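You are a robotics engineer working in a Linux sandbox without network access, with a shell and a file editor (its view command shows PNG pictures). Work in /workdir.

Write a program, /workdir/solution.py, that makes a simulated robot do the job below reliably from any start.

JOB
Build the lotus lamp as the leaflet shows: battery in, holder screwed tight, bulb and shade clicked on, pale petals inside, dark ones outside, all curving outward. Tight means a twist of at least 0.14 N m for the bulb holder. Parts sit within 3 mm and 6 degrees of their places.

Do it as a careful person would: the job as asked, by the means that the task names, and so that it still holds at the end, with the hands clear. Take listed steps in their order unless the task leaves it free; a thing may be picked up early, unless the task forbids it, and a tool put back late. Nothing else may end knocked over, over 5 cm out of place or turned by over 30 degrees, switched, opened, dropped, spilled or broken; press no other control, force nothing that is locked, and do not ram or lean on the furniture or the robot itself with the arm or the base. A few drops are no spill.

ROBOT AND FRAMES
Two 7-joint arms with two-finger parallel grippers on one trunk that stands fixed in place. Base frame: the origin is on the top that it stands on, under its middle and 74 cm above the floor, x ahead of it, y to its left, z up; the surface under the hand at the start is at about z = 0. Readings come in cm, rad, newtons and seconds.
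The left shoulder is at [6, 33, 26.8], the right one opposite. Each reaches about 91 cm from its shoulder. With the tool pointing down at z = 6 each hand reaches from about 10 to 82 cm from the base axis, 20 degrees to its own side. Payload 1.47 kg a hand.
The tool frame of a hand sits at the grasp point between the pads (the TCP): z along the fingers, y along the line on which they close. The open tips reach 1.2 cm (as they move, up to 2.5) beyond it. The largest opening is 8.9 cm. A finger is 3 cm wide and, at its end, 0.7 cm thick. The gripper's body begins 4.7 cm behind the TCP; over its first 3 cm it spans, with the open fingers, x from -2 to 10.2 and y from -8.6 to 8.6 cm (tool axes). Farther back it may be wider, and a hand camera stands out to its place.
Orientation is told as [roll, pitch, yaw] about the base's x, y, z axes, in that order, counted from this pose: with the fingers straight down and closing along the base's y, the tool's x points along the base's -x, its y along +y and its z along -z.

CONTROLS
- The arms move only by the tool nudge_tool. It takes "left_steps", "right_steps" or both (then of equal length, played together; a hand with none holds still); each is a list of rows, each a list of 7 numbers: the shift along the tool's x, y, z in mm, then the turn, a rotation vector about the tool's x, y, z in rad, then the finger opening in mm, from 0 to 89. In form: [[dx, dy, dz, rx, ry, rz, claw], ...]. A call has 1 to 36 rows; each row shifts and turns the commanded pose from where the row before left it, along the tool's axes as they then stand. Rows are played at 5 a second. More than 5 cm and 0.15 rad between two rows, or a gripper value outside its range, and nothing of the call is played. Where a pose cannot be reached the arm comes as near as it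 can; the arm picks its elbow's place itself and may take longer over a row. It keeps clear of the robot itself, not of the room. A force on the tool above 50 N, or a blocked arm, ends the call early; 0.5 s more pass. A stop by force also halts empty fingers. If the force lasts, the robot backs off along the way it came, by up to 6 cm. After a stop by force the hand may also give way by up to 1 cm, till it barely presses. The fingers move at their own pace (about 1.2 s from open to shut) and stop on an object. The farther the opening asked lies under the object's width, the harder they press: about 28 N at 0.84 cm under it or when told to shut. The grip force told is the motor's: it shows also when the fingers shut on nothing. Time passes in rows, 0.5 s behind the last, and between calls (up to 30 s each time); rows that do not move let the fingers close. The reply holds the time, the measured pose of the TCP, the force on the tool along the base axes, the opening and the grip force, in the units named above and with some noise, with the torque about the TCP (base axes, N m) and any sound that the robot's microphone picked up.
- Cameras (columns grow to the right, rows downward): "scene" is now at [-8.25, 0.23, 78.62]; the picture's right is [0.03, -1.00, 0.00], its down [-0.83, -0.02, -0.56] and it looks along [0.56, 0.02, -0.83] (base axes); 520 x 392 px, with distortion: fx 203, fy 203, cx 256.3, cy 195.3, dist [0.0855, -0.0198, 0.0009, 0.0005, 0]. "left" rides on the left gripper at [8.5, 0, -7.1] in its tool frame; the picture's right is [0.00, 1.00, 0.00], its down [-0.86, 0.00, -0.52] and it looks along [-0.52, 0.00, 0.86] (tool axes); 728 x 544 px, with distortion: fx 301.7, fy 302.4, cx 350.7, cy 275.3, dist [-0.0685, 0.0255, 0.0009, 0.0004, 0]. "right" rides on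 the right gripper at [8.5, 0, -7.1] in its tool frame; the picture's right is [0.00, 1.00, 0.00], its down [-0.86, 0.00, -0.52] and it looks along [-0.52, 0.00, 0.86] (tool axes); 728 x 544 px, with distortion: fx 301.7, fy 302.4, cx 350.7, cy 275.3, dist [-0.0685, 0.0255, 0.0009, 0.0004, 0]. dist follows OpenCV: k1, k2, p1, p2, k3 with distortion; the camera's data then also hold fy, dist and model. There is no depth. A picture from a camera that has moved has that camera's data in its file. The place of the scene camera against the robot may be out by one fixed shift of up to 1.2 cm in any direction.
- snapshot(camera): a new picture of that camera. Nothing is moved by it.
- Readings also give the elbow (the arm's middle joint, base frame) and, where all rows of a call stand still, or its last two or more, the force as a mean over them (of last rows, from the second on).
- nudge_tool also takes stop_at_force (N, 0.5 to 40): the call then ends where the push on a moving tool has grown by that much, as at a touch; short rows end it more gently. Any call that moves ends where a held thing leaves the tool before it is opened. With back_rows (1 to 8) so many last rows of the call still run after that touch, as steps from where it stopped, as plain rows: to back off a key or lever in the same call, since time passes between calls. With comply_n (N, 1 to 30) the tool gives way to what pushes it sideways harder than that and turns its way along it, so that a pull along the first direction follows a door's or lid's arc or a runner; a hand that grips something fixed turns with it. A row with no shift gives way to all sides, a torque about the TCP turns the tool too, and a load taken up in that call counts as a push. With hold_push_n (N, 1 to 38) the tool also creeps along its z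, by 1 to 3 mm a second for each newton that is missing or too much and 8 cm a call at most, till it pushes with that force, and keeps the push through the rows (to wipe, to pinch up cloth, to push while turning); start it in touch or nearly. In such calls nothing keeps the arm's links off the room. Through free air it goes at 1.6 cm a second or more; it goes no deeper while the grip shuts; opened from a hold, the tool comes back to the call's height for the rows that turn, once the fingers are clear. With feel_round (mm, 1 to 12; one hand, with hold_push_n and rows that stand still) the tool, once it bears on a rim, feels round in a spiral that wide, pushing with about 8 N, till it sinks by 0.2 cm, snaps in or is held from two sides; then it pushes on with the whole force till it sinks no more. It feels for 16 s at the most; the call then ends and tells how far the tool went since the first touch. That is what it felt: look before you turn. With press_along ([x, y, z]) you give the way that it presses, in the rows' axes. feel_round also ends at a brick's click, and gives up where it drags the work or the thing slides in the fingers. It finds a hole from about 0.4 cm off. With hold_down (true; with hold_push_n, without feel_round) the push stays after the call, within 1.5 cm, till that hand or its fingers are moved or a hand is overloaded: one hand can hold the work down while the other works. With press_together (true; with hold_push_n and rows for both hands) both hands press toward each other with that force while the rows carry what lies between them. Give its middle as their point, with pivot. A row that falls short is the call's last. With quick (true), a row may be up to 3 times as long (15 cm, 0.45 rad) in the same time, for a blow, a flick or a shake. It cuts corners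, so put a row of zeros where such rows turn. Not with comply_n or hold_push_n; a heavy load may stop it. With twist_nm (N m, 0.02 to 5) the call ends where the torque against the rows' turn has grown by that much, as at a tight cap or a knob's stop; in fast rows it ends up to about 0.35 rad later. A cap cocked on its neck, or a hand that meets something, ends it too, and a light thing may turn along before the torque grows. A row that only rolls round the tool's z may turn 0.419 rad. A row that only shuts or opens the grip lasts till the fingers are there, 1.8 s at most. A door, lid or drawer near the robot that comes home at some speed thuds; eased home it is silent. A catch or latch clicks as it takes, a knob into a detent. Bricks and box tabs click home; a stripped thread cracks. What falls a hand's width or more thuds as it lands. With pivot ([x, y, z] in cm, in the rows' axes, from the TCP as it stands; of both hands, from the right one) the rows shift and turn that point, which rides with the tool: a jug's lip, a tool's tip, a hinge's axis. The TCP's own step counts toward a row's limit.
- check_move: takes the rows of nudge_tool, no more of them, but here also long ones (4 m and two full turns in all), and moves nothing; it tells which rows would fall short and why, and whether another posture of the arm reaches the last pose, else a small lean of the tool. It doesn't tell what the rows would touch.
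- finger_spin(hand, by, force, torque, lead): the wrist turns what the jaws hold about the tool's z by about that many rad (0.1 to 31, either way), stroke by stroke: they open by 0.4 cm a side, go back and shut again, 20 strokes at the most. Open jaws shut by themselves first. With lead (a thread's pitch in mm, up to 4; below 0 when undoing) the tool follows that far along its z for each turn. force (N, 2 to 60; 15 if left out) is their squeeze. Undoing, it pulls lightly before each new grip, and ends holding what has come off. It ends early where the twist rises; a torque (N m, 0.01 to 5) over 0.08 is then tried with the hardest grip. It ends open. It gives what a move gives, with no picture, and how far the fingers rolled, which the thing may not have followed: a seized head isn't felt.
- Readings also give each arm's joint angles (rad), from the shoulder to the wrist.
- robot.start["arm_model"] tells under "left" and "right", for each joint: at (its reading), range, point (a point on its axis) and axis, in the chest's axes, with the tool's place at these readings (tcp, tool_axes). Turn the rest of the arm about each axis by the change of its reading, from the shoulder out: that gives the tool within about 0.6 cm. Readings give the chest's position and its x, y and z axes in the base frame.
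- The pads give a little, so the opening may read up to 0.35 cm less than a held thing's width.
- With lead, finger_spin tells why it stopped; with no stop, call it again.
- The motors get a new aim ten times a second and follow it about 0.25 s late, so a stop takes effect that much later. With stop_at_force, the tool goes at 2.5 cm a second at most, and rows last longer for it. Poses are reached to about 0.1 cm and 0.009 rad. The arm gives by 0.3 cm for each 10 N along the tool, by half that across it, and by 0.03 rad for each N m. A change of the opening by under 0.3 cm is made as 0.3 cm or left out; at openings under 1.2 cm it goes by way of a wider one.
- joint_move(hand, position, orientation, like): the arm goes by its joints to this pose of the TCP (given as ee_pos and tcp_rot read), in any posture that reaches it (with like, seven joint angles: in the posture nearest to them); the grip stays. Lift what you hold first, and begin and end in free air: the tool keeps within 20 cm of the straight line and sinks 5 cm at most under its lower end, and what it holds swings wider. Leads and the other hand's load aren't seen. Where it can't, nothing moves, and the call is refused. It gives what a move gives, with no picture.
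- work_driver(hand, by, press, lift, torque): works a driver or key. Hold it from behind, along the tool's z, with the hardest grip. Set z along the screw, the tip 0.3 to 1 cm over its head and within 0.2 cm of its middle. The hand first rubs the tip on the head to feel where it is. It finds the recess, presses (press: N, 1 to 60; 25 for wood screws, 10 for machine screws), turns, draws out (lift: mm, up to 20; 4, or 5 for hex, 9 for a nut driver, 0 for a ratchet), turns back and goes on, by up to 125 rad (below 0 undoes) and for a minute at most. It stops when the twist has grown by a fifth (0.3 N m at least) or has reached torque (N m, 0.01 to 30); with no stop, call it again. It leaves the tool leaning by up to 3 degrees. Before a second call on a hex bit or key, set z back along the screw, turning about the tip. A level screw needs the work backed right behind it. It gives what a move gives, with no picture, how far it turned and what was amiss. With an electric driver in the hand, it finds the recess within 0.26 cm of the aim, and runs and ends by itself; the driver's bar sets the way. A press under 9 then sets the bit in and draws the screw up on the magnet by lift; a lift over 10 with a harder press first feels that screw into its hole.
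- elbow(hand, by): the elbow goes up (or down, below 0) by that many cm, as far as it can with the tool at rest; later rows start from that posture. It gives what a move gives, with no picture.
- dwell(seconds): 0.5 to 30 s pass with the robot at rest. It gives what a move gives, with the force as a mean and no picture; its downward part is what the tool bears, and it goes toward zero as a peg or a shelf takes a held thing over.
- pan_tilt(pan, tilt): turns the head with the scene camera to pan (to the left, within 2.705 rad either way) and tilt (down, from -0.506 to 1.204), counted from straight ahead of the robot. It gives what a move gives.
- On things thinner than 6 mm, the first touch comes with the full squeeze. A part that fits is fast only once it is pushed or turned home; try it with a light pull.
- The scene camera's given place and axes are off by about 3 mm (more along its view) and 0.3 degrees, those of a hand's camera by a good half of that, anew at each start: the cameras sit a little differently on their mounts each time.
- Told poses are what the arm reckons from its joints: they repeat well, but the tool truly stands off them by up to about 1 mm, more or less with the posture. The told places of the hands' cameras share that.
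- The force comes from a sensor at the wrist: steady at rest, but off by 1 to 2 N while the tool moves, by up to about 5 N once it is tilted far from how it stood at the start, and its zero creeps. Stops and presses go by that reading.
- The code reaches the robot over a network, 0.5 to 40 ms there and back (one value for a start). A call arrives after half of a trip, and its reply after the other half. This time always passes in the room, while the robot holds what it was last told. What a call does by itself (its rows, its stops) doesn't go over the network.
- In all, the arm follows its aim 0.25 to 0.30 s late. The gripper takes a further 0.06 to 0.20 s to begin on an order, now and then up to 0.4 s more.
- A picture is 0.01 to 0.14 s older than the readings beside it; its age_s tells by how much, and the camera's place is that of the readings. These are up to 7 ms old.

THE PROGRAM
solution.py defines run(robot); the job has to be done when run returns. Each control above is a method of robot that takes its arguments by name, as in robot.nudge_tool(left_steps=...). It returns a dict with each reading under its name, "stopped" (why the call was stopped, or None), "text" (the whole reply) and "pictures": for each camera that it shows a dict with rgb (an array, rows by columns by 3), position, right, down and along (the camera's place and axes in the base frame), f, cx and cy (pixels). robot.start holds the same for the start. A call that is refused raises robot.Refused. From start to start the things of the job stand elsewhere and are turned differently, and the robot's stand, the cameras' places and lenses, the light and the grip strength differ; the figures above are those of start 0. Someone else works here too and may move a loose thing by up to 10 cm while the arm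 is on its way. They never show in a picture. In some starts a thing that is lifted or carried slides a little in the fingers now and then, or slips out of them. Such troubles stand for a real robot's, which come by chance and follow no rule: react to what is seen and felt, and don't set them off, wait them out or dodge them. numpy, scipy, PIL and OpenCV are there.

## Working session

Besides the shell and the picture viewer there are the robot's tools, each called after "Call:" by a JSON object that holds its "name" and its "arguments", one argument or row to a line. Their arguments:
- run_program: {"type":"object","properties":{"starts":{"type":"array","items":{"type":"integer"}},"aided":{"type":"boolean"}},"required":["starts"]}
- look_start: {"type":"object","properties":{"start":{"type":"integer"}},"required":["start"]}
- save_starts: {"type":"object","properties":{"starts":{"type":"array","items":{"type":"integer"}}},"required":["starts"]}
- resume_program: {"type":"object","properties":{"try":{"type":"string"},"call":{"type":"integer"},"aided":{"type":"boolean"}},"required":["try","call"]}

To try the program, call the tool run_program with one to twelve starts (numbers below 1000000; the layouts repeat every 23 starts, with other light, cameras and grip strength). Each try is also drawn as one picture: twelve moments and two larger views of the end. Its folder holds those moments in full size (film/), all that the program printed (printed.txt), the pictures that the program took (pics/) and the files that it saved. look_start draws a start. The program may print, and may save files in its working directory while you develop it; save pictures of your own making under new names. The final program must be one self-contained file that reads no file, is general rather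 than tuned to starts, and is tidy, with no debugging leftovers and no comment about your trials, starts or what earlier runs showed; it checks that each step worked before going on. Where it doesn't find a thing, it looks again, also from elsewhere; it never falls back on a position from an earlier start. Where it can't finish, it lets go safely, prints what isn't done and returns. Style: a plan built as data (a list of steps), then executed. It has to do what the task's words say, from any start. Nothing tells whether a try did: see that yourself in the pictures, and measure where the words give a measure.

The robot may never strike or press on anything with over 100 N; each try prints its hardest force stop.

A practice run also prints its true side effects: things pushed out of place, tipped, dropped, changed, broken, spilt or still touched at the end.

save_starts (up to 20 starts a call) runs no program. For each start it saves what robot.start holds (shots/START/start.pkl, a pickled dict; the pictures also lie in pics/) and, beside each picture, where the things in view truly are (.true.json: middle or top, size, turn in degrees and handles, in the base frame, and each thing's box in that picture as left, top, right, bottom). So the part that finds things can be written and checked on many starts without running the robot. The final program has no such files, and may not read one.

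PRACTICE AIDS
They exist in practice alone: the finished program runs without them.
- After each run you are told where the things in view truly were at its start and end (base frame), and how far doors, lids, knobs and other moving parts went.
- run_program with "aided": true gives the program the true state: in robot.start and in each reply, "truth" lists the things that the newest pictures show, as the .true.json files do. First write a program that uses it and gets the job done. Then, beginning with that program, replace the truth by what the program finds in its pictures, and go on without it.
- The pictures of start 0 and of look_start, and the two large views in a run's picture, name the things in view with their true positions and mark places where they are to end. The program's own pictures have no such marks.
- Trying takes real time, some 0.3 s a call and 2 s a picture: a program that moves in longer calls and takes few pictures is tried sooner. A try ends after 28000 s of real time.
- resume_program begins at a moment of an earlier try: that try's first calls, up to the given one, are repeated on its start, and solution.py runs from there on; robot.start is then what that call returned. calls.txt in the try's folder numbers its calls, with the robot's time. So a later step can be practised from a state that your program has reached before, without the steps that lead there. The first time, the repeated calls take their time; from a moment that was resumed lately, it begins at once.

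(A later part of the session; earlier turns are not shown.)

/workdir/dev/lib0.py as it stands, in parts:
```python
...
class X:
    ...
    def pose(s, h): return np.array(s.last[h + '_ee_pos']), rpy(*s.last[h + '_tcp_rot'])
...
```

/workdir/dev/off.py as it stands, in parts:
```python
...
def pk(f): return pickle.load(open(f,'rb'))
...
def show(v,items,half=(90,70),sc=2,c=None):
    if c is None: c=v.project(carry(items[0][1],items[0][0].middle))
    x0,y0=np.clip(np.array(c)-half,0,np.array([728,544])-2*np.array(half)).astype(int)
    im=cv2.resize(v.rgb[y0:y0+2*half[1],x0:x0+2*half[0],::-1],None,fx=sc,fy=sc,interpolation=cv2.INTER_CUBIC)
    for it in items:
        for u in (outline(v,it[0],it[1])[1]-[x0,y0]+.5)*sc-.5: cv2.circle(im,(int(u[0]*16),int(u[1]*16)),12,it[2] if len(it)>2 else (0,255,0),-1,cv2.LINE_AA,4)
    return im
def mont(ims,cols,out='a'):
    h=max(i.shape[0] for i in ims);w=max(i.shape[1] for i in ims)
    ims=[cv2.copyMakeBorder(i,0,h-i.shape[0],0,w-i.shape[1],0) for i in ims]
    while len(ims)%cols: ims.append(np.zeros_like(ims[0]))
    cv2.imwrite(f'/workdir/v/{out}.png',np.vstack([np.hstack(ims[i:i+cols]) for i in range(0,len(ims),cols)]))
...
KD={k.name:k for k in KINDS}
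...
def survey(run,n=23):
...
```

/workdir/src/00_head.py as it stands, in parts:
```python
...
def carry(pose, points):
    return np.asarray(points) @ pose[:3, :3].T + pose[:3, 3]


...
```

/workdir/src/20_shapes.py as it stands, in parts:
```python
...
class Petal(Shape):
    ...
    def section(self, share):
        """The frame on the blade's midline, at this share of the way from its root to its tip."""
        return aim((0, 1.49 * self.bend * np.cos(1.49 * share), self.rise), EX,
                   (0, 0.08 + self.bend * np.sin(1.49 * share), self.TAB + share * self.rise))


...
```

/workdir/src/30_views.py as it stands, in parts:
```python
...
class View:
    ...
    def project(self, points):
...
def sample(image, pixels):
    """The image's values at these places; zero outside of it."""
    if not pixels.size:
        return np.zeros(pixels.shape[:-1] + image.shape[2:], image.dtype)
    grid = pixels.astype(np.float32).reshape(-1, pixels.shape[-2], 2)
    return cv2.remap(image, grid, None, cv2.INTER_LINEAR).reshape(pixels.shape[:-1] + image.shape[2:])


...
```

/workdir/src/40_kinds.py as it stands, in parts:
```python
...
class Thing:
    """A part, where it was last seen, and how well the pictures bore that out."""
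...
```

```bash
cd /workdir; cat dev/t_plan.py; cat src/50_bench.py; cat src/40_kinds.py
```

```text
import glob,pickle,sys,time
exec(open('/workdir/dev/off.py').read());exec(open('/workdir/dev/fake.py').read().replace('from off import *','').split("if __name__")[0])
KD={k.name:k for k in KINDS}
def layout(r): 
    b,f=pk(f'/workdir/runs/{r}/found.pk');return b,[Thing(KD[n],T,s) for n,T,s in f]
LB=[]
print_upright=lambda *a:LB.pop() if LB else .1
settle=lambda t,*a,**k:Thing(t.kind,t.pose,.8);fit_in_hand=settle;filled=lambda *a:(1,.9)
Bench.follow_base=lambda s,v:True;Bench.surprising=lambda *a:False;Bench.before=lambda s,v,t:v;View.behind=lambda s,t:s;View.balance=lambda s,b:None
def _stock(s,*a): s.fresh=s.surveyed=True;s.update()
Bench.take_stock=_stock
Arm.holds=property(lambda s:s.held is not None)
def _sq(arm,kind,width): arm.grip(width);return True
Fetcher.squeeze=staticmethod(_sq)
def _spin(s,**k): s.r=dict(s.r,stopped='torque asked');s.t+=80;return s.r
Fake.finger_spin=_spin
_t=Builder.touch
def _touch(s,*a): _t(s,*a);s.body.snaps+=1;return 0
Builder.touch=_touch
_p=Fetcher.pick
def _pick(s,arm,thing,g,path):
    print(f'   pick {arm.name[0]} {thing.kind.name} {thing.middle.round(0)} w{g.width:.1f}/{g.opening:.1f} at {inverse(g.hold)[:3,3].round(1)} tilt {np.arccos(-g.pose[2,2]):.2f} m{g.merit:.2f} t{s.bench.body.robot.t:.0f} cpu{time.process_time():.0f}') if V else 0
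    G.append(g.merit);return _p(s,arm,thing,g,path)
Fetcher.pick=_pick
_d=Fetcher.drag
def _drag(s,thing):
    got={}
    def search(spot): got['spot']=spot
    s.bench.search=search;r=_d(s,thing);del s.bench.search
    print('   drag',thing.kind.name,thing.middle,r,r and got['spot']-thing.middle)
    if r:
        across=thing.pose[:3,0];level=spin(np.cross(across,unit(across*(1,1,0)))*thing.kind.is_petal)
        thing.pose=frame(level,got['spot'])@shift(*-thing.middle)@thing.pose;thing.pose[2,3]-=(thing.points[:,2]-s.bench.floor(thing.points)).min();s.bench.update()
    return r
Fetcher.drag=_drag
V='v' in sys.argv
for r in sys.argv[1:]:
    if r=='v':continue
    LB[:]=[-.1,0,0,0];G=[];c0=time.process_time();n=int(r.split('start')[1]);f=Fake(n%23,False);B=Builder(f);B.bench.base,B.bench.loose=layout(r);B.bench.board=B.bench.base;B.bench.take_stock()
    for st in PLAN:
        if not B.carry_out(st):break
    B.stand_down();print(r,len(B.done),'t',round(f.t),'calls',f.calls,'cpu',round(time.process_time()-c0),'picks',len(G),'worst merits',np.sort(G)[:4])
# ---------------------------------------------------------------------------- what is on the table

class Bench:
    """What is known of the table: the lamp's base, the loose parts and the parts that are fitted."""

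    def __init__(self, body):
        self.body, self.arms = body, list(body.arms.values())
        self.board, self.base, self.loose, self.fitted = None, None, [], []
        self.surveyed, self.fresh = False, False      # fresh: nothing was touched since the last stock was taken

    def arm_for(self, spot):
        return self.body.arms['left' if spot[1] > 0 else 'right']

    def floor(self, points):
        """The height of the board or the table under the points."""
        return floor_height(carry(inverse(self.board), points))

    def from_lamp(self, thing):
        return np.linalg.norm((thing.middle - self.base[:3, 3])[:2])

    def fixtures(self):
        return np.r_[carry(self.board, FIXTURES), carry(self.base, BASE_POINTS)]

    def solids(self, without=None):
        """Points on all that stands or lies on the table."""
        things = [thing.points for thing in self.loose + self.fitted if thing is not without]
        return np.concatenate([self.fixtures()] + things)

    def update(self):
        """Tells the arms what to keep clear of."""
        blanket = lattice((28, 66, 20), (-48, 48, 49), (3.5, 0, 1))
        if not self.surveyed:
            blanket[np.abs(blanket[:, 1] - self.board[1, 3]) > 17, 2] = 13
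        self.body.obstacles = cKDTree(np.r_[self.solids(), blanket])
        self.body.corner = carry(self.board, ROOM_CORNER)
        self.body.wood = carry(self.board, BOARD)

    def keep_high(self):
        """Keeps the arms high up and their elbows in, while nothing is known of the room."""
        self.body.obstacles = cKDTree(lattice((10, 66, 29), (-48, 48, 49), (16, 0, 1)))
        self.body.corner = np.array([-16, -54, 1.0])

    def locate(self):
        """Finds the lamp's base and, by looking at it, how each hand camera sits and how it renders colours."""
        pictures = self.body.robot.start['pictures']
        base = find_base([View(pictures[arm.name]) for arm in self.arms])
        for y in (8, -8, 22, -22):
            if base is None:
                self.keep_high()
                arm = self.arm_for((0, y))
                view = arm.watch((45, y, 40), (45, y, 0))
                base = view and find_base([view])
        if base is None:
            raise Trouble("the lamp's base is not to be seen")
        self.board = self.base = base
        self.update()
        bases, top = [], carry(self.base, SOCKET_TOP * EZ)
        for arm in self.arms:
            arm.other.rest()
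            views = [arm.watch(top + 20 * EZ - 5 * heading(angle), top, [angle + np.pi / 2])
                     for angle in arm.side * np.array([1.6, np.pi, -1.6])]
            base, arm.mount = calibrate(self.base, [view for view in views if view])
            bases.append(base)
        self.board = self.base = blend(*bases, 0.5)
        for arm, base in zip(self.arms, bases):
            arm.offset = (self.base - base)[:3, 3]
            arm.target = shift(*arm.offset) @ arm.target

    def follow_base(self, view):
        """Corrects the place of the lamp's base, which slides when it is pushed; whether the view bears it out."""
        def moved(base):
            return [Thing(thing.kind, base @ inverse(self.base) @ thing.pose) for thing in self.fitted]

        def fit(base):
            clear = view.behind(moved(base))
            return fit_base(base, [clear], 0.2) if len(RIMS.edges(clear, RIMS, base)[0]) > 30 else (base, 0.0)

        base, support = fit(self.base)
        found = find_base([view], np.arctan2(self.base[1, 0], self.base[0, 0])) if support < 0.6 else None
        if found is not None:
            far, clearer = fit(found)
            base, support = (far, clearer) if clearer > max(support + 0.1, 0.52) else (base, support)
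        if support > 0.45:
            for thing, there in zip(self.fitted, moved(base)):
                thing.pose = there.pose
            self.base = base
            self.update()
        return support > 0.45

    def look_for_base(self):
        """Has an empty hand look at the lamp's base, from one side after another, until it is made out."""
        arm = next(arm for arm in self.arms[::-1] if not arm.held)
        top = carry(self.base, SOCKET_TOP * EZ)
        arm.other.rest()
        for x, y, z in ((0, 0, 26), (10, 12, 19), (-6, 15, 19)):
            view = arm.watch(top + (x, y * arm.side, z), top)
            if view and self.follow_base(view):
                return

    def take_stock(self, views, centre, span, margin):
        """Notes the loose parts that the views show within the span about the centre.

        Those that were known near the rim of that field, or outside of it, are kept.
        """
        def inside(thing):
            return (np.abs(thing.middle[:2] - centre) < np.subtract(span, margin)).all()

        kept = [thing for thing in self.loose if not inside(thing)]
        placed = kept + self.fitted + [arm.held for arm in self.arms if arm.held]
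        wanted = {kind: kind.count - sum(thing.kind is kind for thing in placed) for kind in KINDS}
        found = detect([view for view in views if view], self.board, (centre - span, centre + span), wanted, self.fitted,
                       [thing for thing in self.loose if inside(thing)])
        self.loose = found + [thing for thing in kept if not any(alike(thing, other) for other in found)]
        self.fresh = self.surveyed = True
        self.update()

    def survey(self, height=30, aside=0):
        """Looks over the whole board and its surroundings, from above."""
        views = []
        for arm in self.arms[::-1]:
            arm.other.rest()
            rows = ((-7, (9, 25, 39)), (3, (33, 17, 0)), (13, (9, 25, 39)))
            for x, y in [(x, y + aside) for x, columns in rows for y in columns if y or arm.side < 0]:
                eye, spot = carry(self.board, [(x, arm.side * y, height), (1.3 * x - 1, arm.side * y, 0)])
                views.append(arm.watch(eye, spot, (-2.2, -np.pi / 2, -0.9)))
        self.take_stock(views, self.board[:2, 3] + (-1, 0), np.array([26, 55 + aside]), 0)

    def search(self, spot):
        """Looks afresh at the surroundings of the spot."""
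        arm = self.arm_for(spot)
        arm = arm.other if arm.held else arm
        arm.other.rest()
        middle = np.r_[np.clip(spot[:2] - self.board[:2, 3], (-8, -42), (12, 42)) + self.board[:2, 3], 0]
        views = [arm.watch(middle + (x, y, 31), (spot[0] + x / 2, spot[1] + y / 2, 0))
                 for x, y in ((-5, -7), (5, -7), (5, 7), (-5, 7))]
        self.take_stock(views, spot[:2], np.array([19, 19]), 8)

    def release(self, arm):
        """Opens the hand a little and returns the part, which is then loose."""
        thing = Thing(arm.held.kind, arm.pose @ arm.held.pose)
        self.loose.append(thing)
        self.fresh, arm.held = False, None
        arm.grip(arm.width + 1.2)
        self.update()
        return thing

    def before(self, view, thing):
        """The view without the tall parts that stand before the thing."""
        top, distance = thing.points[:, 2].max(), np.linalg.norm(thing.middle - view.place)
        return view.behind([other for other in self.loose + self.fitted if other is not thing
                            and other.points[:, 2].max() > top + 1
                            and np.linalg.norm(other.points - view.place, axis=1).min() < distance - 1])

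    def surprising(self, view, spot):
        """Whether the view shows a petal near the spot that isn't known to be there."""
        ground = spot + lattice((-7, 7, 29), (-7, 7, 29), (0, 0, 1))
        local = carry(inverse(self.board), ground)
        pixels = view.project(ground)
        purple = (view.colours(pixels)[:, 0] > 0.35) & (sample(view.behind(self.loose + self.fitted).free, pixels) > 0)
        purple &= (np.abs(local[:, 1]) < 51) & ((local[:, 0] > -16) | (np.abs(local[:, 1]) > 27))
        return ndimage.binary_erosion(purple.reshape(29, 29), np.ones((3, 3))).sum() > 3
# ---------------------------------------------------------------------------- parts and grasps

@dataclass(eq=False)
class Kind:
    """A kind of part and the ways to hold it."""
    name: str
    shape: Shape
    squeeze: float            # how far under the part's width the fingers are sent
    tips: np.ndarray          # where the fingertips are in the end grasp, the one that the part is fitted with
    width: float              # the part's width there
    sides: list               # other grasps: middle of the pads, closing axis (None: any), width, merit

    is_petal = property(lambda self: isinstance(self.shape, Petal))
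    count = property(lambda self: 8 if self.is_petal else 1)

    def end_grasps(self, lean=0.0):
        """Tool poses in the part's frame. The tool may lean, in the plane of its pads."""
        centre = self.tips @ shift(z=-1.5 - (0 if self.is_petal else 1.2 * abs(lean)))
        return [centre @ turn(EZ, roll) @ turn(EY, lean) @ shift(z=1.5 - tip_reach(self.width))
                for roll in np.arange(0, 6.2, np.pi if self.is_petal else np.pi / 6)]


def round_kind(name, shape, squeeze, tips, width, sides):
    sides = [(z * EZ, None, across, merit) for z, across, merit in sides] + [(shape.middle, EZ, 2 * shape.middle[2], -0.8)]
    return Kind(name, shape, squeeze, aim(-EZ, EX, tips * EZ), width, sides)


def petal_kind(name, shape):
    pinch, tip = (shape.section(share)[:3, 3] for share in (0.66, 1))
    sides = [(z * EZ, EX, 1.6, merit) for z, merit in ((0.4, 0.25), (-0.1, 0.1), (-0.6, -0.3))] + [(0.4 * EZ, EY, 0.8, 0.0)]
    sides += [(shape.section(share)[:3, 3], EX, 2 * shape.half_width, merit)
              for share, merit in ((0.22, -0.3), (0.33, 0.0), (0.43, 0.0), (0.6, -0.2))]
    sides += [(shape.section(share)[:3, 3], shape.section(share)[:3, 1], 0.55, 0.1) for share in (0.2, 0.4)]
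    return Kind(name, shape, 0.42, aim(pinch - tip, EX, pinch), 0.55, sides)


BATTERY_KIND = round_kind('battery', BATTERY, 0.7, 1.9, 3.0, [(0.0, 3.0, 0), (1.7, 3.0, -0.6)])
HOLDER_KIND = round_kind('holder', HOLDER, 0.8, 1.6, 4.8, [(-0.2, 4.8, 0), (1.5, 4.8, -0.6)])
BULB_KIND = round_kind('bulb', BULB, 0.5, 1.9, 2.0, [(0.05, 1.6, 0), (2.6, 2.0, -0.6), (3.8, 2.0, -0.6)])
SHADE_KIND = round_kind('shade', SHADE, 0.6, 4.0, 4.5, [(z, 4.5, -0.6 * (z > 2)) for z in (0.4, 1.2, 1.9, 3.2, 4.3, 5.4)])
PALE_KIND, DARK_KIND = petal_kind('pale petal', PALE), petal_kind('dark petal', DARK)
KINDS = [BATTERY_KIND, HOLDER_KIND, BULB_KIND, SHADE_KIND, PALE_KIND, DARK_KIND]


@dataclass(eq=False)
class Thing:
    """A part, where it was last seen, and how well the pictures bore that out."""
    kind: Kind
    pose: np.ndarray
    support: float = 1.0

    points = property(lambda self: carry(self.pose, self.kind.shape.skin))
    middle = property(lambda self: carry(self.pose, self.kind.shape.middle))


@dataclass(eq=False)
class Grasp:
    """A tool pose on a part, and the part's pose in the tool frame there."""
    pose: np.ndarray
    hold: np.ndarray
    width: float
    by_end: bool
    opening: float = 0.0
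    merit: float = 0.0


@functools.lru_cache(None)
def hand_points(width):
    return np.concatenate([lattice(*[(a, b, int((b - a) / (0.6 if high[2] > -2 else 1.5)) + 2) for a, b in zip(low, high)])
                           for low, high in hand_boxes(width)])


def second_grasps(kind, grasp):
    """The end grasps that stay clear of a hand which has this grasp on the part, across its length."""
    points = hand_points(round(grasp.width, 1))
    points = points[np.linalg.norm(points - (grasp.hold @ kind.tips)[:3, 3], axis=1) < 12]
    boxes = np.r_[hand_boxes(kind.width), hand_boxes(kind.width + 1.6)]
    ends = kind.end_grasps() if abs(grasp.hold[1, 2]) < 0.8 else []
    return (end for end in ends if box_gaps(boxes, carry(inverse(grasp.hold @ end), points)).min() > 0.1)


@functools.lru_cache(500)
def leads_on(kind, grasp):
    """Whether a part in this grasp can be fitted, at once or by the other hand."""
    return grasp.by_end or next(second_grasps(kind, grasp), None) is not None


def headroom(tips, width, opening, floor):
    """How far the fingertips, in this frame, are above the floor on their way from the opening to the width."""
    corners = carry(tips, [(x, side * y / 2, 0) for x in (-1.4, 0, 1.4) for side in (-1, 1) for y in (width, opening + 1.4)])
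    return (corners[:, 2] - floor(corners)).min()


TILTS = (0, 0.3, -0.3, 0.6, -0.6)


def closings(pose, axis):
    """Lines on which the fingers may close about a part, each with its cost."""
    if axis is None:
        across = unit(np.cross(pose[:3, 2], EZ))
        return [(spin(angle * pose[:3, 2]) @ across, 0.0) for angle in (0, 0.4, -0.4)]
    exact = pose[:3, :3] @ axis
    level = unit(exact * (1, 1, 0))
    lines = [(exact, 0.0)] + [(unit(exact + share * (level - exact)), 0.7 * share * abs(exact[2]))
                              for share in (0.25, 0.5, 1) if 0.08 / share < abs(exact[2]) < 0.6 / share]
    return lines + [(spin(yaw * EZ) @ lines[-1][0], lines[-1][1] + 0.35) for yaw in (0.25, -0.25)]


def grasp_poses(thing, floor):
    """Ways to take the thing as it lies, whatever is around it: the fingertips' frame, the width, and the merit."""
    kind, pose = thing.kind, thing.pose
    upright = pose[2, 2] > (0.8 if kind.is_petal else 0.87)
    if upright:
        for lean in (0, 0.35, -0.35) if kind.is_petal else (0, 0.3, -0.3, 0.55, -0.55):
            ends = kind.end_grasps(lean)
            for end in ends[:len(ends) // 2]:
                yield pose @ end @ shift(z=tip_reach(kind.width)), kind.width, 1.0 - 1.5 * abs(lean), True
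        if not kind.is_petal:
            return
    if pose[2, 2] < -0.87 and not kind.is_petal:
        for roll, lean in itertools.product(np.arange(0, 3, np.pi / 6), (0, 0.3, -0.3)):
            yield pose @ turn(EZ, roll) @ turn(EY, lean) @ shift(z=1.3), kind.width, 1.0 - 1.5 * abs(lean), False
        return
    edges = carry(pose, kind.shape.marks)
    for spot, axis, usual, merit in kind.sides:
        for (closing, cost), tilt in itertools.product(closings(pose, axis), (0.85, -0.85) if upright else TILTS):
            along = spin(tilt * closing) @ unit(closing[2] * closing - EZ)
            if along[2] > -0.62:
                continue
            axes = aim(along, np.cross(closing, along), carry(pose, spot))
            local = carry(inverse(axes), edges)
            beyond = np.maximum(np.abs(local[:, 0]), local[:, 2]) - 1.5
            local, widest = local[beyond < 0], np.ptp(local[beyond < 0.35, 1])
            low, high = local[:, 1].min(), local[:, 1].max()
            if not -0.6 < high - low - usual < 0.4 or widest > high - low + 0.25:
                continue
            contact = max(local[np.abs(local[:, 1] - y) < 0.1, 2].mean() for y in (low, high))
            tips = axes @ shift(0, (low + high) / 2, contact)
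            deepest = min(1.2, (headroom(tips, high - low, high - low + 1.1, floor) - 0.1) / -along[2])
            for bite in [bite for bite, need in ((deepest, 0.15), (0.4, 0.65)) if deepest > need]:
                yield (tips @ shift(z=bite), high - low,
                       merit - cost + min(bite, 0.8, 3 * bite - 0.7) - 1.2 * (1 + along[2]) - 0.15 * abs(tilt), False)


def rank_grasps(thing, obstacles, floor):
    """The grasps that have room, best first."""
    own, grasps = thing.points, []
    near = obstacles[np.linalg.norm(obstacles - thing.middle, axis=1) < 22]
    for tips, width, merit, by_end in grasp_poses(thing, floor):
        pose = tips @ shift(z=-tip_reach(width))
        shut, back = hand_boxes(width), inverse(pose)
        if not by_end and box_gaps(shut, carry(back, own)).min() < -0.12:
            continue
        local = carry(back, near)
        local = local[(local[:, 2] < 3.3) & (np.abs(local[:, 1]) < width / 2 + 2.8 + 4 * (local[:, 2] < -1.2))
                      & (np.abs(local[:, 0]) < np.where(local[:, 2] < -3.9, 11.2, 2.3))]
        for flip in (np.eye(4), turn(EZ, np.pi)):
            gaps = []
            for margin in (0.7, 0.4):
                wide = hand_boxes(width + 2 * margin)
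                swept = np.stack([np.minimum(shut[:, 0], wide[:, 0]), np.maximum(shut[:, 1], wide[:, 1])], 1)
                swept[:, 0, 2] = -40
                gaps.append((min(margin, box_gaps(swept, carry(flip, local)).min(initial=9)), margin))
                if gaps[-1][0] > 0.4:
                    break
            gap, margin = max(gaps)
            if gap > 0:
                hold = flip @ back @ thing.pose
                in_sight = 0.1 * np.clip(carry(hold, thing.kind.shape.middle)[0], -1, 1)
                grasps.append(Grasp(pose @ flip, hold, width, by_end, width + 2 * margin, merit + 1.6 * gap + in_sight))
    return sorted(grasps, key=lambda grasp: -grasp.merit)
```

```bash
cd /workdir; cat src/20_shapes.py; cat dev/off.py; cat dev/t_15.py
```

```text
# ---------------------------------------------------------------------------- shapes

# Each material's range of purpleness, warmth and lightness (logarithms, see View.colours).
MATERIALS = {
    'pale': ((0.3, 0.98), (-0.15, 0.4), (4.2, 9)),
    'dark': ((0.9, 9), (0.0, 0.7), (3.0, 9)),
    'tab': ((-0.4, 0.05), (0.54, 1.15), (3.8, 9)),
    'brass': ((-9, -0.28), (0.25, 9), (3.0, 9)),
    'flame': ((-9, -0.28), (0.35, 1.25), (4.45, 9)),
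    'blue': ((-0.15, 0.35), (-9, 0.08), (3.0, 4.9)),
    'white': ((-0.22, 0.14), (-0.15, 0.31), (4.95, 9)),
    'steel': ((-0.22, 0.14), (-0.15, 0.33), (4.25, 9)),
    'black': ((-0.3, 0.16), (-0.15, 0.6), (0, 4.3)),
}
NAMES = list(MATERIALS)
RANGES = np.array(list(MATERIALS.values()), np.float32)


def likeness(colours, material):
    """How well the colours fit a material (a name, or one number for each colour), from 0 to 1."""
    limits = RANGES[NAMES.index(material) if isinstance(material, str) else material]
    inside = np.minimum(colours - limits[..., 0], limits[..., 1] - colours)
    return np.clip(0.5 + inside / np.float32([0.25, 0.16, 0.4]), 0, 1).prod(-1)


class Shape:
    """A solid made of rings of points along its z axis, with a material for each band between two rings."""

    def __init__(self, rings, materials):
        rings = np.asarray(rings, float)
        count, around = rings.shape[:2]
        index = np.arange(count * around).reshape(count, around)
        beside = np.roll(index, -1, 1)
        self.points = rings.reshape(-1, 3)
        self.faces = np.stack([index[:-1], beside[:-1], beside[1:], index[1:]], -1).reshape(-1, 4)
        self.materials = np.repeat([NAMES.index(name) for name in materials], around)
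        a, b, c, d = self.points[self.faces].transpose(1, 0, 2)
        self.centres, self.normals = (a + b + c + d) / 4, unit(np.cross(c - a, d - b))
        self.middle = (self.points.min(0) + self.points.max(0)) / 2

        edges = np.r_[np.stack([index[1:-1], beside[1:-1], index[:-2], index[1:-1]], -1).reshape(-1, 4),
                      np.stack([beside[:-1], beside[1:], index[:-1], beside[:-1]], -1).reshape(-1, 4)]
        lengths = np.linalg.norm(self.points[edges[:, 0]] - self.points[edges[:, 1]], axis=1)
        counts = np.ceil(lengths / 0.35 - 0.05).astype(int)
        share = np.concatenate([(np.arange(n) + 0.5) / n for n in counts if n])[:, None]
        edges = np.repeat(edges, counts, 0)
        first, last = self.points[edges[:, 0]], self.points[edges[:, 1]]
        self.marks, self.runs, self.sides = first + share * (last - first), unit(last - first), edges[:, 2:]

        spans = np.linalg.norm(b - a, axis=1) + np.linalg.norm(c - d, axis=1)
        skin = [self.marks] + [np.linspace(a[i] + s * (d[i] - a[i]), b[i] + s * (c[i] - b[i]), int(spans[i]) + 2)
                               for i in np.flatnonzero(spans > 1.6) for s in (0.25, 0.75)]
        skin = np.concatenate(skin)
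        self.skin = skin[np.unique(np.round(skin / 0.4), axis=0, return_index=True)[1]]


def turned(profile, around=20):
    """A round solid from (height, radius, material of the band up to there)."""
    circle = np.array([heading(angle) for angle in np.arange(around) * 2 * np.pi / around])
    return Shape([z * EZ + r * circle for z, r, _ in profile], [material for *_, material in profile[1:]])


def box_ring(centre, half_width, half_depth, normal=EY):
    return [centre + x * half_width * EX + y * half_depth * normal for x, y in ((1, 1), (-1, 1), (-1, -1), (1, -1))]


class Petal(Shape):
    """A petal: z runs from the end of its tab toward the tip, x across, and the blade bends toward y."""

    TAB = 2.42
    STATIONS = (0, 0.1, 0.2, 0.3, 0.4, 0.5, 0.6, 0.7, 0.8, 0.88, 0.95, 1)
    WIDTHS = (0.51, 0.72, 0.87, 0.975, 1, 0.99, 0.935, 0.83, 0.67, 0.49, 0.29, 0.09)

    def __init__(self, material, rise, bend, half_width):
        self.material, self.rise, self.bend, self.half_width = material, rise, bend, half_width
        rings = [box_ring(0 * EZ, 0, 0), box_ring(0 * EZ, 0.8, 0.4), box_ring(self.TAB * EZ, 0.8, 0.4)]
        for share, width in zip(self.STATIONS, self.WIDTHS):
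            section = self.section(share)
            rings.append(box_ring(section[:3, 3], width * half_width, 0.175, section[:3, 1]))
        super().__init__(rings + [box_ring(section[:3, 3], 0, 0)], ['tab'] * 3 + [material] * len(self.STATIONS))

    def section(self, share):
        """The frame on the blade's midline, at this share of the way from its root to its tip."""
        return aim((0, 1.49 * self.bend * np.cos(1.49 * share), self.rise), EX,
                   (0, 0.08 + self.bend * np.sin(1.49 * share), self.TAB + share * self.rise))


PALE, DARK = Petal('pale', 9.0, 2.46, 2.22), Petal('dark', 10.2, 4.2, 2.7)
BATTERY = turned([(0, 0, None), (0, 1.52, 'steel'), (0.6, 1.52, 'steel'), (2.8, 1.52, 'blue'), (3.4, 1.52, 'steel'),
                  (3.4, 0, 'steel')])
HOLDER = turned([(0, 0, None), (0, 2.4, 'black'), (3.1, 2.4, 'black'), (3.1, 1.78, 'black'), (3.9, 1.78, 'brass'),
                 (3.9, 0.52, 'brass'), (3.9, 0, 'black')])
BULB = turned([(0, 0, None), (0, 0.4, 'steel'), (0.8, 0.4, 'steel'), (0.8, 0.81, 'white'), (1.95, 0.81, 'white'),
               (2.4, 0.98, 'flame'), (2.9, 0.99, 'flame'), (3.7, 0.65, 'flame'), (4.57, 0.18, 'flame'),
               (4.57, 0, 'flame')], 14)
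SHADE = turned([(0, 0, None), (0, 1.92, 'steel'), (0, 2.26, 'white'), (5.82, 2.26, 'white'), (6.6, 1.35, 'white'),
                (6.6, 0, 'white')], 24)


def hand_boxes(width):
    """Boxes (low corner, high corner) round the fingers, the gripper's body and the camera, in the tool frame."""
    tip, half = tip_reach(width), width / 2
    finger = np.array([[(-1.5, 0, -4), (1.5, 0.7, 0)], [(-0.9, 0.7, -4), (0.9, 1.25, -0.8)],
                       [(-1.5, 0.2, -6.3), (1.5, 1.9, -4)], [(-1.2, 1.9, -7.5), (1.2, 3.3, -4.7)],
                       [(-1.2, 3.3, -9), (1.2, 5, -5.6)]]) + (0, half, tip)
    body = [[(-2.6, -5.6, -7.7), (2.6, 5.6, -4.7)], [(-4, -5.6, -16), (4, 5.6, -7.2)], [(5.5, -2.4, -11), (10.4, 2.4, -5.6)]]
    return np.r_[finger, np.sort(finger * (1, -1, 1), 1), body]


def box_gaps(boxes, points):
    """Each point's distance from the nearest box; below zero inside."""
    over = np.maximum(boxes[:, 0] - points[..., None, :], points[..., None, :] - boxes[:, 1])
    return (np.linalg.norm(np.maximum(over, 0), axis=-1) + np.minimum(over.max(-1), 0)).min(-1)


def box_corners(boxes):
    return np.stack([boxes[:, pick, (0, 1, 2)] for pick in itertools.product((0, 1), repeat=3)], 1)


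"""offline helpers: loads src/*.py"""
import glob,pickle,sys,time,json
for _f in sorted(glob.glob('/workdir/src/*.py')): exec(compile(open(_f).read(),_f,'exec'))
from scipy.optimize import least_squares
np.set_printoptions(precision=2,suppress=True,linewidth=180)
def pk(f): return pickle.load(open(f,'rb'))
def vw(f,mount=np.eye(4),cut=328):
    v=View(pk('/workdir/runs/'+f+'.pkl'),mount); v.free[cut:]=0; v.framed=v.free; v.name=f; return v
def dpose(d): return frame(spin(d[3:6]),d[:3])
def show(v,items,half=(90,70),sc=2,c=None):
    if c is None: c=v.project(carry(items[0][1],items[0][0].middle))
    x0,y0=np.clip(np.array(c)-half,0,np.array([728,544])-2*np.array(half)).astype(int)
    im=cv2.resize(v.rgb[y0:y0+2*half[1],x0:x0+2*half[0],::-1],None,fx=sc,fy=sc,interpolation=cv2.INTER_CUBIC)
    for it in items:
        for u in (outline(v,it[0],it[1])[1]-[x0,y0]+.5)*sc-.5: cv2.circle(im,(int(u[0]*16),int(u[1]*16)),12,it[2] if len(it)>2 else (0,255,0),-1,cv2.LINE_AA,4)
    return im
def mont(ims,cols,out='a'):
    h=max(i.shape[0] for i in ims);w=max(i.shape[1] for i in ims)
    ims=[cv2.copyMakeBorder(i,0,h-i.shape[0],0,w-i.shape[1],0) for i in ims]
    while len(ims)%cols: ims.append(np.zeros_like(ims[0]))
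    cv2.imwrite(f'/workdir/v/{out}.png',np.vstack([np.hstack(ims[i:i+cols]) for i in range(0,len(ims),cols)]))
def fit_shape(make,x,sig,groups,iters=(8,6,4,3,2,2,2),psig=(3,3,3,.5,.5,.5)):
    """groups: [(pose,[views])]; returns x, poses"""
    x=np.array(x,float);x0=x.copy();poses=[g[0] for g in groups];n=len(x)
    for reach in iters:
        sh=make(x);obs=[];(ed,shr)=sh.mark_edges;mid=shift(*sh.middle)
        for gi,(g,T) in enumerate(zip(groups,poses)):
            for v in g[1]:
                m,p,nr,mat=outline(v,sh,T)
                if len(m)==0: continue
                m=cKDTree(sh.marks).query(m)[1]
                d,w=find_edges(v,p,nr,mat,reach);obs.append((gi,v,ed[m],shr[m],p+d[:,None]*nr,nr,w))
        def res(y):
            P=make(y[:n]).points;r=[]
            for gi,v,e,s,t,nr,w in obs:
                T=poses[gi]@mid@dpose(y[n+6*gi:])@inverse(mid);r.append(w*((v.project(carry(T,P[e[:,0]]*(1-s)+P[e[:,1]]*s))-t)*nr).sum(1))
            return np.r_[np.concatenate(r),.3*(y[:n]-x0)/sig,.3*y[n:]/np.tile(psig,len(poses))]
        s=least_squares(res,np.r_[x,np.zeros(6*len(poses))],loss='cauchy',f_scale=reach/4,max_nfev=12);x=s.x[:n]
        poses=[T@mid@dpose(s.x[n+6*i:])@inverse(mid) for i,T in enumerate(poses)]
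    print(np.round(x,2).tolist(),'med',np.median(abs(s.fun)))
    return x,poses
def tri(vs,uvs):
    A=np.zeros((3,3));b=np.zeros(3)
    for v,uv in zip(vs,uvs):
        d=v.rays([uv])[0];M=np.eye(3)-np.outer(d,d);A+=M;b+=M@v.place
    return np.linalg.solve(A,b)
def lv(f,w=None,w2=None):
    d=pk(f if f.startswith('/') else '/workdir/runs/'+f+'.pkl');v=View.__new__(View);v.__dict__.update(d);v.tint=np.zeros(3,np.float32) if 'tint' not in d else d['tint']
    if 'hands' not in d:
        v.framed=np.zeros_like(v.free);v.framed[5:495,5:-5]=1;v.hands=[];v.slack=.06;v.add_hand(v.tool,w or 8.9,True)
        if w2: v.add_hand(v.other,w2,False)
    v.name=f;return v
def stream(f):
    out=[]
    with open(f,'rb') as f:
        while True:
            try: out.append(pickle.load(f))
            except Exception: return out
def metas(run):
    out=stream(f'/workdir/runs/{run}/views.pk')
    fs=sorted(glob.glob(f'/workdir/runs/{run}/pics/*.json'),key=lambda f:int(f.split('/')[-1].split('_')[0]));fs=[f for f in fs if 'true' not in f and '/000_' not in f]
    js=[json.load(open(f))['position'] for f in fs];i=0
    for m in out:
        for j in range(i,len(fs)):
            if m['cam'] in fs[j][-11:] and np.abs(np.subtract(js[j],m['told'][:3,3])).max()<.25: m['file']=fs[j][:-4]+'png';i=j+1;break
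    return out
KD={k.name:k for k in KINDS}
class Run:
    def __init__(s,run):
        s.run=glob.glob(f'/workdir/runs/*{run}')[-1].split('/')[-1];s.m={m['n']:m for m in metas(s.run)};s.things=stream(f'/workdir/runs/{s.run}/things.pk')
    def view(s,n): return mkview(s.run,s.m[n])
    def at(s,n,tag=None): return [t for t in s.things if t['n']==n and tag in(None,t['tag'])]
    def pic(s,n,half=(110,90),sc=2,i=-1,k=-1,plain=False):
        t=s.at(n)[i];v=s.view(t['views'][k]);T=t.get('tool',np.eye(4));sh=KD[t['kind']].shape
        im=show(v,[] if plain else [(sh,T@t['after'])],half,sc,v.project(carry(T@t['after'],sh.middle)));cv2.putText(im,f'{s.run[9:]}#{n}',(4,14),0,.5,(255,255,0),1);return im
def mkview(run,m,off=0):
    v=View.__new__(View);v.shadow=0.;v.__dict__.update(m);v.free=cv2.imdecode(m['png'],0);v.framed=np.zeros_like(v.free);v.framed[5:495,5:-5]=1
    v.rgb=np.ascontiguousarray(cv2.imread(m['file'])[...,::-1]);return v
def survey(run,n=23):
    ms=metas(run)[:n];vs=[mkview(run,m) for m in ms]
    try: base,cal=pk(f'/workdir/runs/{run}/cal.pk')
    except FileNotFoundError: return None,vs,[]
    if run.startswith('021'):
        try: base,cal=pk(f'/workdir/runs/{run}/cal2.pk')
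        except FileNotFoundError:
            base[2,3]=0;c={h:calibrate(base,[v for v in vs[:6] if v.cam==h]) for h in('left','right')};base=blend(c['left'][0],c['right'][0],.5)
            cal={h:(m,(base-b)[:3,3]) for h,(b,m) in c.items()};pickle.dump((base,cal),open(f'/workdir/runs/{run}/cal2.pk','wb'));print(cal['left'][1],base[:3,3])
        for v in vs: v.pose=shift(*cal[v.cam][1])@v.told@cal[v.cam][0]
    for v in vs: v.balance(carry(base,BOARD))
    tr={}
    for m in ms:
        for t in m['truth'] or []: tr[(t['name'],round(t['centre'][0]),round(t['centre'][1]))]=t
    out=[]
    for t in tr.values():
        if not any(t['name']==o['name'] and np.linalg.norm(np.subtract(t['centre'],o['centre']))<.3 for o in out): out.append(t)
    return base,vs,out
RUNS=[f'021_start{s}' for s in(1,4,7,12,13,19)]
from off import *
run=sys.argv[1]
base,vs,tr=survey(run,26);b,f=pk(f'/workdir/runs/{run}/found.pk');f=[Thing(KD[n],T,s) for n,T,s in f]
print(base[:3,3],[sum(t.kind is k for t in f) for k in KINDS])
# top-down mosaic
res=8
xs,ys=np.arange(72,12,-1/res),np.arange(60,-60,-1/res)
P=np.stack(list(np.meshgrid(xs,ys,indexing='ij'))+[np.full((len(xs),len(ys)),1.5)],-1)
best=np.full(P.shape[:2],1e9);im=np.zeros(P.shape,np.uint8)
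for v in vs[6:23]:
    px=v.project(P);ok=sample(v.free,px)>0;d=np.linalg.norm(P-v.place,axis=-1);m=ok&(d<best)
    im[m]=sample(v.rgb,px)[m];best[m]=d[m]
im=im[...,::-1].copy()
for t in f:
    c=t.middle;cv2.circle(im,(int((60-c[1])*res),int((72-c[0])*res)),4,(0,255,0),-1)
cv2.imwrite(f'/workdir/v/{sys.argv[2]}.png',im)
```

```bash
cd /workdir/dev; (python3 t_plan.py v 036_start101 037_start112 036_start102 030_start2 > /tmp/p1.txt 2>&1 &) ; python3 t_plan.py v 030_start3 037_start93 037_start114 037_start96 > /tmp/p2.txt 2>&1; sleep 20; grep -hE -B2 -A2 "drag|start" /tmp/p1.txt /tmp/p2.txt | cut -c1-160
```

```text
   pick r dark petal [ 60. -12.   2.] w1.6/3.0 at [ 0.  -1.4  0.7] tilt 0.03 m2.27 t925 cpu41
   pick l dark petal [50. 50.  3.] w5.4/6.8 at [0.  1.9 7.5] tilt 0.01 m2.00 t965 cpu42
   drag dark petal [37.12 44.3   1.26] True [2.5  4.33 0.  ]
   pick l dark petal [31. 43.  1.] w1.6/3.0 at [ 0.  -2.1  1. ] tilt 0.22 m1.85 t1023 cpu46
   pick l dark petal [40. 49.  1.] w5.4/6.8 at [-0.   1.3  7.4] tilt 0.01 m1.99 t1063 cpu47
036_start101 20 t 1102 calls 655 cpu 47 picks 24 worst merits [0.95 0.95 1.06 1.3 ]
   pick r battery [ 33. -27.   3.] w3.0/4.4 at [0.1 0.2 4.7] tilt 0.31 m1.73 t2 cpu49
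   pick r holder [ 52. -17.   3.] w4.8/6.2 at [-0.  -0.   3.9] tilt 0.01 m2.12 t87 cpu52
--
   pick l dark petal [65.  5.  1.] w1.7/3.1 at [ 0.2 -2.   1.1] tilt 0.30 m1.75 t833 cpu77
   pick l dark petal [50. 45.  3.] w5.4/6.8 at [-0.   1.9  7.5] tilt 0.08 m1.99 t875 cpu79
   drag dark petal [46.58 24.59  2.62] True [-1.25  2.17  0.  ]
   pick l dark petal [45. 27.  2.] w1.6/3.0 at [ 0.  -1.4  0.8] tilt 0.01 m2.26 t925 cpu84
037_start112 20 t 966 calls 584 cpu 37 picks 21 worst merits [1.15 1.21 1.26 1.36]
   pick r battery [ 56. -22.   3.] w3.0/4.4 at [-0.   0.   4.4] tilt 0.02 m2.12 t2 cpu85
   pick r holder [ 45. -14.   3.] w4.8/6.2 at [-0.  -0.   3.9] tilt 0.01 m2.12 t87 cpu88
--
   pick r pale petal [ 35. -37.   1.] w1.6/3.0 at [-0.   1.4 -0. ] tilt 0.21 m2.04 t559 cpu106
   pick r pale petal [ 62. -38.   1.] w1.6/3.0 at [-0.   1.2 -0.1] tilt 0.13 m2.26 t599 cpu107
   drag pale petal [ 27.45 -25.32   0.67] True [-2.5  -4.33  0.  ]
   pick r pale petal [ 25. -30.   1.] w1.6/3.0 at [-0.   1.7  0.3] tilt 0.30 m2.11 t654 cpu112
   pick r dark petal [46. 14.  2.] w1.6/3.0 at [-0.  -2.2  0.7] tilt 0.03 m1.71 t701 cpu113
--
   pick l dark petal [38. 47.  1.] w1.6/3.0 at [-0.  -2.1  1. ] tilt 0.03 m1.96 t983 cpu125
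   pick l dark petal [58. 50.  2.] w5.4/6.8 at [0.  1.8 7.4] tilt 0.00 m1.99 t1019 cpu126
036_start102 20 t 1060 calls 638 cpu 42 picks 23 worst merits [0.62 1.27 1.47 1.48]
   pick r battery [ 63. -26.   2.] w3.0/4.4 at [0.  0.  4.4] tilt 0.03 m2.12 t2 cpu128
   pick r holder [ 51. -19.   3.] w4.8/6.2 at [-0.   0.   3.9] tilt 0.02 m2.12 t89 cpu131
--
   pick r pale petal [ 59. -44.   1.] w1.6/3.0 at [-0.   1.7 -0.1] tilt 0.09 m2.04 t527 cpu146
   pick r pale petal [ 49. -36.   2.] w4.1/5.5 at [-0.5  2.1  4.1] tilt 0.00 m0.99 t569 cpu147
   drag pale petal [ 28.45 -28.37   1.14] True [ 1.25 -2.17  0.  ]
   pick r pale petal [ 30. -31.   2.] w4.4/5.8 at [-0.   2.9  5.6] tilt 0.30 m1.79 t619 cpu151
   pick l dark petal [53. 10.  1.] w5.3/6.7 at [ 0.  -0.2  5.3] tilt 0.01 m1.02 t660 cpu153
--
   pick l dark petal [34. 45.  4.] w5.4/6.8 at [0.  1.7 7.3] tilt 0.30 m1.89 t894 cpu160
   pick l dark petal [37. 31.  2.] w1.6/3.0 at [-0.  -2.2  0.8] tilt 0.01 m1.68 t933 cpu161
030_start2 20 t 972 calls 585 cpu 34 picks 21 worst merits [0.99 1.02 1.05 1.53]
--
   pick l dark petal [63. 22.  2.] w5.3/6.7 at [-0.  -0.1  5.1] tilt 0.05 m1.28 t878 cpu41
   pick l dark petal [32. 41.  2.] w1.6/3.0 at [ 0.  -2.2  0.7] tilt 0.01 m1.78 t921 cpu43
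   drag dark petal [38.83 22.61  2.41] True [0. 5. 0.]
   pick l dark petal [39. 28.  2.] w1.6/3.0 at [-0.  -2.1  0.9] tilt 0.01 m1.85 t974 cpu50
030_start3 20 t 1010 calls 611 cpu 50 picks 22 worst merits [1.28 1.37 1.37 1.59]
   pick r battery [ 48. -43.   1.] w3.0/4.4 at [-1.3  0.1 -0.1] tilt 0.00 m1.82 t2 cpu51
   pick r holder [ 30. -36.   3.] w4.8/6.2 at [0.2 0.  4.2] tilt 0.31 m1.71 t99 cpu56
--
   pick r pale petal [ 47. -31.   1.] w1.6/2.4 at [-0.   1.5 -0.6] tilt 0.02 m1.50 t549 cpu76
   pick r pale petal [ 58. -32.   1.] w1.6/3.0 at [ 0.   1.9 -0.1] tilt 0.02 m1.72 t591 cpu77
   drag pale petal [ 27.01 -25.22   0.89] True [ 2.5  -4.33  0.  ]
   pick r pale petal [ 30. -30.   2.] w1.6/3.0 at [-0.   0.6 -0.6] tilt 0.30 m2.02 t643 cpu82
   pick r dark petal [58. 14.  3.] w5.3/6.7 at [0.1 0.4 5. ] tilt 0.32 m1.47 t688 cpu86
--
   pick l dark petal [32. 45.  1.] w1.6/3.0 at [-0.  -2.1  1. ] tilt 0.07 m1.87 t954 cpu97
   pick l dark petal [40. 26.  2.] w5.6/7.0 at [0.6 1.2 6.2] tilt 0.00 m0.39 t995 cpu97
037_start93 20 t 1035 calls 614 cpu 48 picks 22 worst merits [0.39 1.24 1.45 1.47]
   pick r battery [58. -5.  3.] w3.0/4.4 at [0.  0.  4.4] tilt 0.03 m2.12 t1 cpu99
   pick r holder [ 59. -31.   3.] w4.8/6.2 at [0.  0.  3.9] tilt 0.01 m2.12 t87 cpu102
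--
   pick l dark petal [38. 25.  3.] w5.0/6.4 at [0.4 2.7 8.9] tilt 0.00 m1.18 t859 cpu138
   pick l dark petal [60.  1.  1.] w1.8/3.2 at [-0.2 -2.1  0.5] tilt 0.02 m0.86 t909 cpu140
   drag dark petal [47.21 45.93  0.74] True [-2.5   4.33  0.  ]
   pick l dark petal [45. 50.  1.] w1.6/3.0 at [-0.  -2.1  0.7] tilt 0.00 m1.83 t960 cpu142
037_start114 20 t 998 calls 600 cpu 45 picks 21 worst merits [0.43 0.86 1.03 1.18]
   pick r battery [ 37. -34.   3.] w3.0/4.4 at [0.  0.  4.4] tilt 0.03 m2.12 t2 cpu144
   pick r holder [ 63. -25.   3.] w4.8/6.2 at [ 0.  -0.   3.9] tilt 0.00 m2.12 t91 cpu147
--
   pick r pale petal [ 31. -33.   1.] w1.6/3.0 at [-0.   1.6 -0.1] tilt 0.01 m2.22 t414 cpu156
   pick r pale petal [ 47. -38.   1.] w1.6/3.0 at [0.  1.9 0.6] tilt 0.30 m1.98 t452 cpu157
   drag pale petal [ 54.51 -15.36   2.02] True [-2.5   4.33  0.  ]
   pick r pale petal [ 52. -11.   2.] w4.5/5.9 at [-0.3  2.5  4.1] tilt 0.01 m1.14 t505 cpu164
   pick r pale petal [ 48. -13.   2.] w4.4/5.8 at [0.2 3.  5.8] tilt 0.00 m1.68 t544 cpu165
--
   pick l dark petal [46. 42.  2.] w5.3/6.7 at [0.  0.1 5.2] tilt 0.05 m1.52 t846 cpu176
   pick l dark petal [63. 45.  1.] w1.6/3.0 at [ 0.  -1.8  0.8] tilt 0.02 m2.18 t895 cpu177
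   drag dark petal [32.36 44.54  0.92] True [2.5  4.33 0.  ]
   pick l dark petal [35. 49.  1.] w5.4/6.8 at [0.  1.2 7.4] tilt 0.00 m1.88 t949 cpu179
037_start96 20 t 992 calls 599 cpu 37 picks 21 worst merits [0.94 1.14 1.18 1.2 ]
```

```bash
cd /workdir/dev; cat > t_30.py <<'E'
from off import *
cases=[('036_start101',(37.1,44.3)),('037_start112',(46.6,24.6)),('036_start102',(27.4,-25.3)),('030_start2',(28.4,-28.4)),('030_start3',(38.8,22.6)),('037_start93',(27,-25.2)),('037_start114',(47.2,45.9)),('037_start96',(54.5,-15.4)),('037_start96',(32.4,44.5))]
ims=[]
for run,c in cases:
    base,vs,tr=survey(run,26);b,f=pk(f'/workdir/runs/{run}/found.pk');f=[Thing(KD[n],T,s) for n,T,s in f]
    t=min(f,key=lambda t:np.linalg.norm(t.middle[:2]-c))
    print(run,b[:3,3],t.kind.name,'tab',t.pose[:3,3],'x',t.pose[:3,0],'y',t.pose[:3,1],'z',t.pose[:3,2],'tip',carry(t.pose,t.kind.shape.section(1)[:3,3]))
    ok=[v for v in vs[6:23] if (sample(v.free,v.project(t.points))>0).all()]
    v=min(ok,key=lambda v:np.linalg.norm(v.place-t.middle))
    im=show(v,[(t.kind.shape,t.pose)],(110,90),2);cv2.putText(im,run,(4,14),0,.5,(255,255,0),1);ims.append(im)
mont(ims,3)
E
python3 t_30.py
```

```text
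036_start101 [43.98  1.97 -0.  ] dark petal tab [43.69 43.93  0.45] x [ 0.01  0.94 -0.33] y [-0.43 -0.29 -0.85] z [-0.9   0.15  0.4 ] tip [30.46 44.6   1.86]
037_start112 [43.98 -3.05 -0.01] dark petal tab [43.17 18.91  2.79] x [ 0.79 -0.48 -0.38] y [-0.17  0.43 -0.89] z [0.59 0.76 0.26] tip [49.95 30.36  2.24]
036_start102 [44.05  1.92 -0.  ] pale petal tab [ 27.48 -31.11   1.4 ] x [-0.95 -0.05 -0.32] y [-0.32  0.31  0.9 ] z [ 0.06  0.95 -0.31] tip [ 27.35 -19.48   0.15]
030_start2 [44.07 -3.06 -0.01] pale petal tab [ 26.69 -33.93   0.95] x [-0.9   0.3  -0.32] y [-0.25  0.25  0.94] z [ 0.36  0.92 -0.16] tip [ 30.14 -22.77   1.54]
030_start3 [44.03  2.01 -0.  ] dark petal tab [37.8  29.09  1.48] x [-0.91 -0.09  0.41] y [-0.32 -0.48 -0.82] z [ 0.27 -0.87  0.41] tip [39.79 16.03  3.16]
037_start93 [44.13  1.98 -0.  ] pale petal tab [ 28.1  -19.59   1.93] x [ 0.9  -0.24  0.36] y [-0.42 -0.28  0.86] z [-0.11 -0.93 -0.36] tip [ 25.83 -30.91   0.04]
037_start114 [44.01  2.04 -0.01] dark petal tab [40.62 45.28  0.42] x [ 0.1  -0.99 -0.03] y [ 0.35  0.06 -0.94] z [0.93 0.08 0.35] tip [53.87 46.59  0.85]
037_start96 [44.03  1.99 -0.  ] pale petal tab [ 59.66 -18.09   2.15] x [-0.44 -0.81  0.39] y [-0.01  0.44  0.9 ] z [-0.9   0.39 -0.2 ] tip [ 49.37 -12.53   2.1 ]
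037_start96 [44.03  1.99 -0.  ] dark petal tab [26.01 42.76  0.2 ] x [ 0.24 -0.94  0.23] y [ 0.45 -0.1  -0.89] z [0.86 0.32 0.4 ] tip [38.8  46.3   1.43]
```

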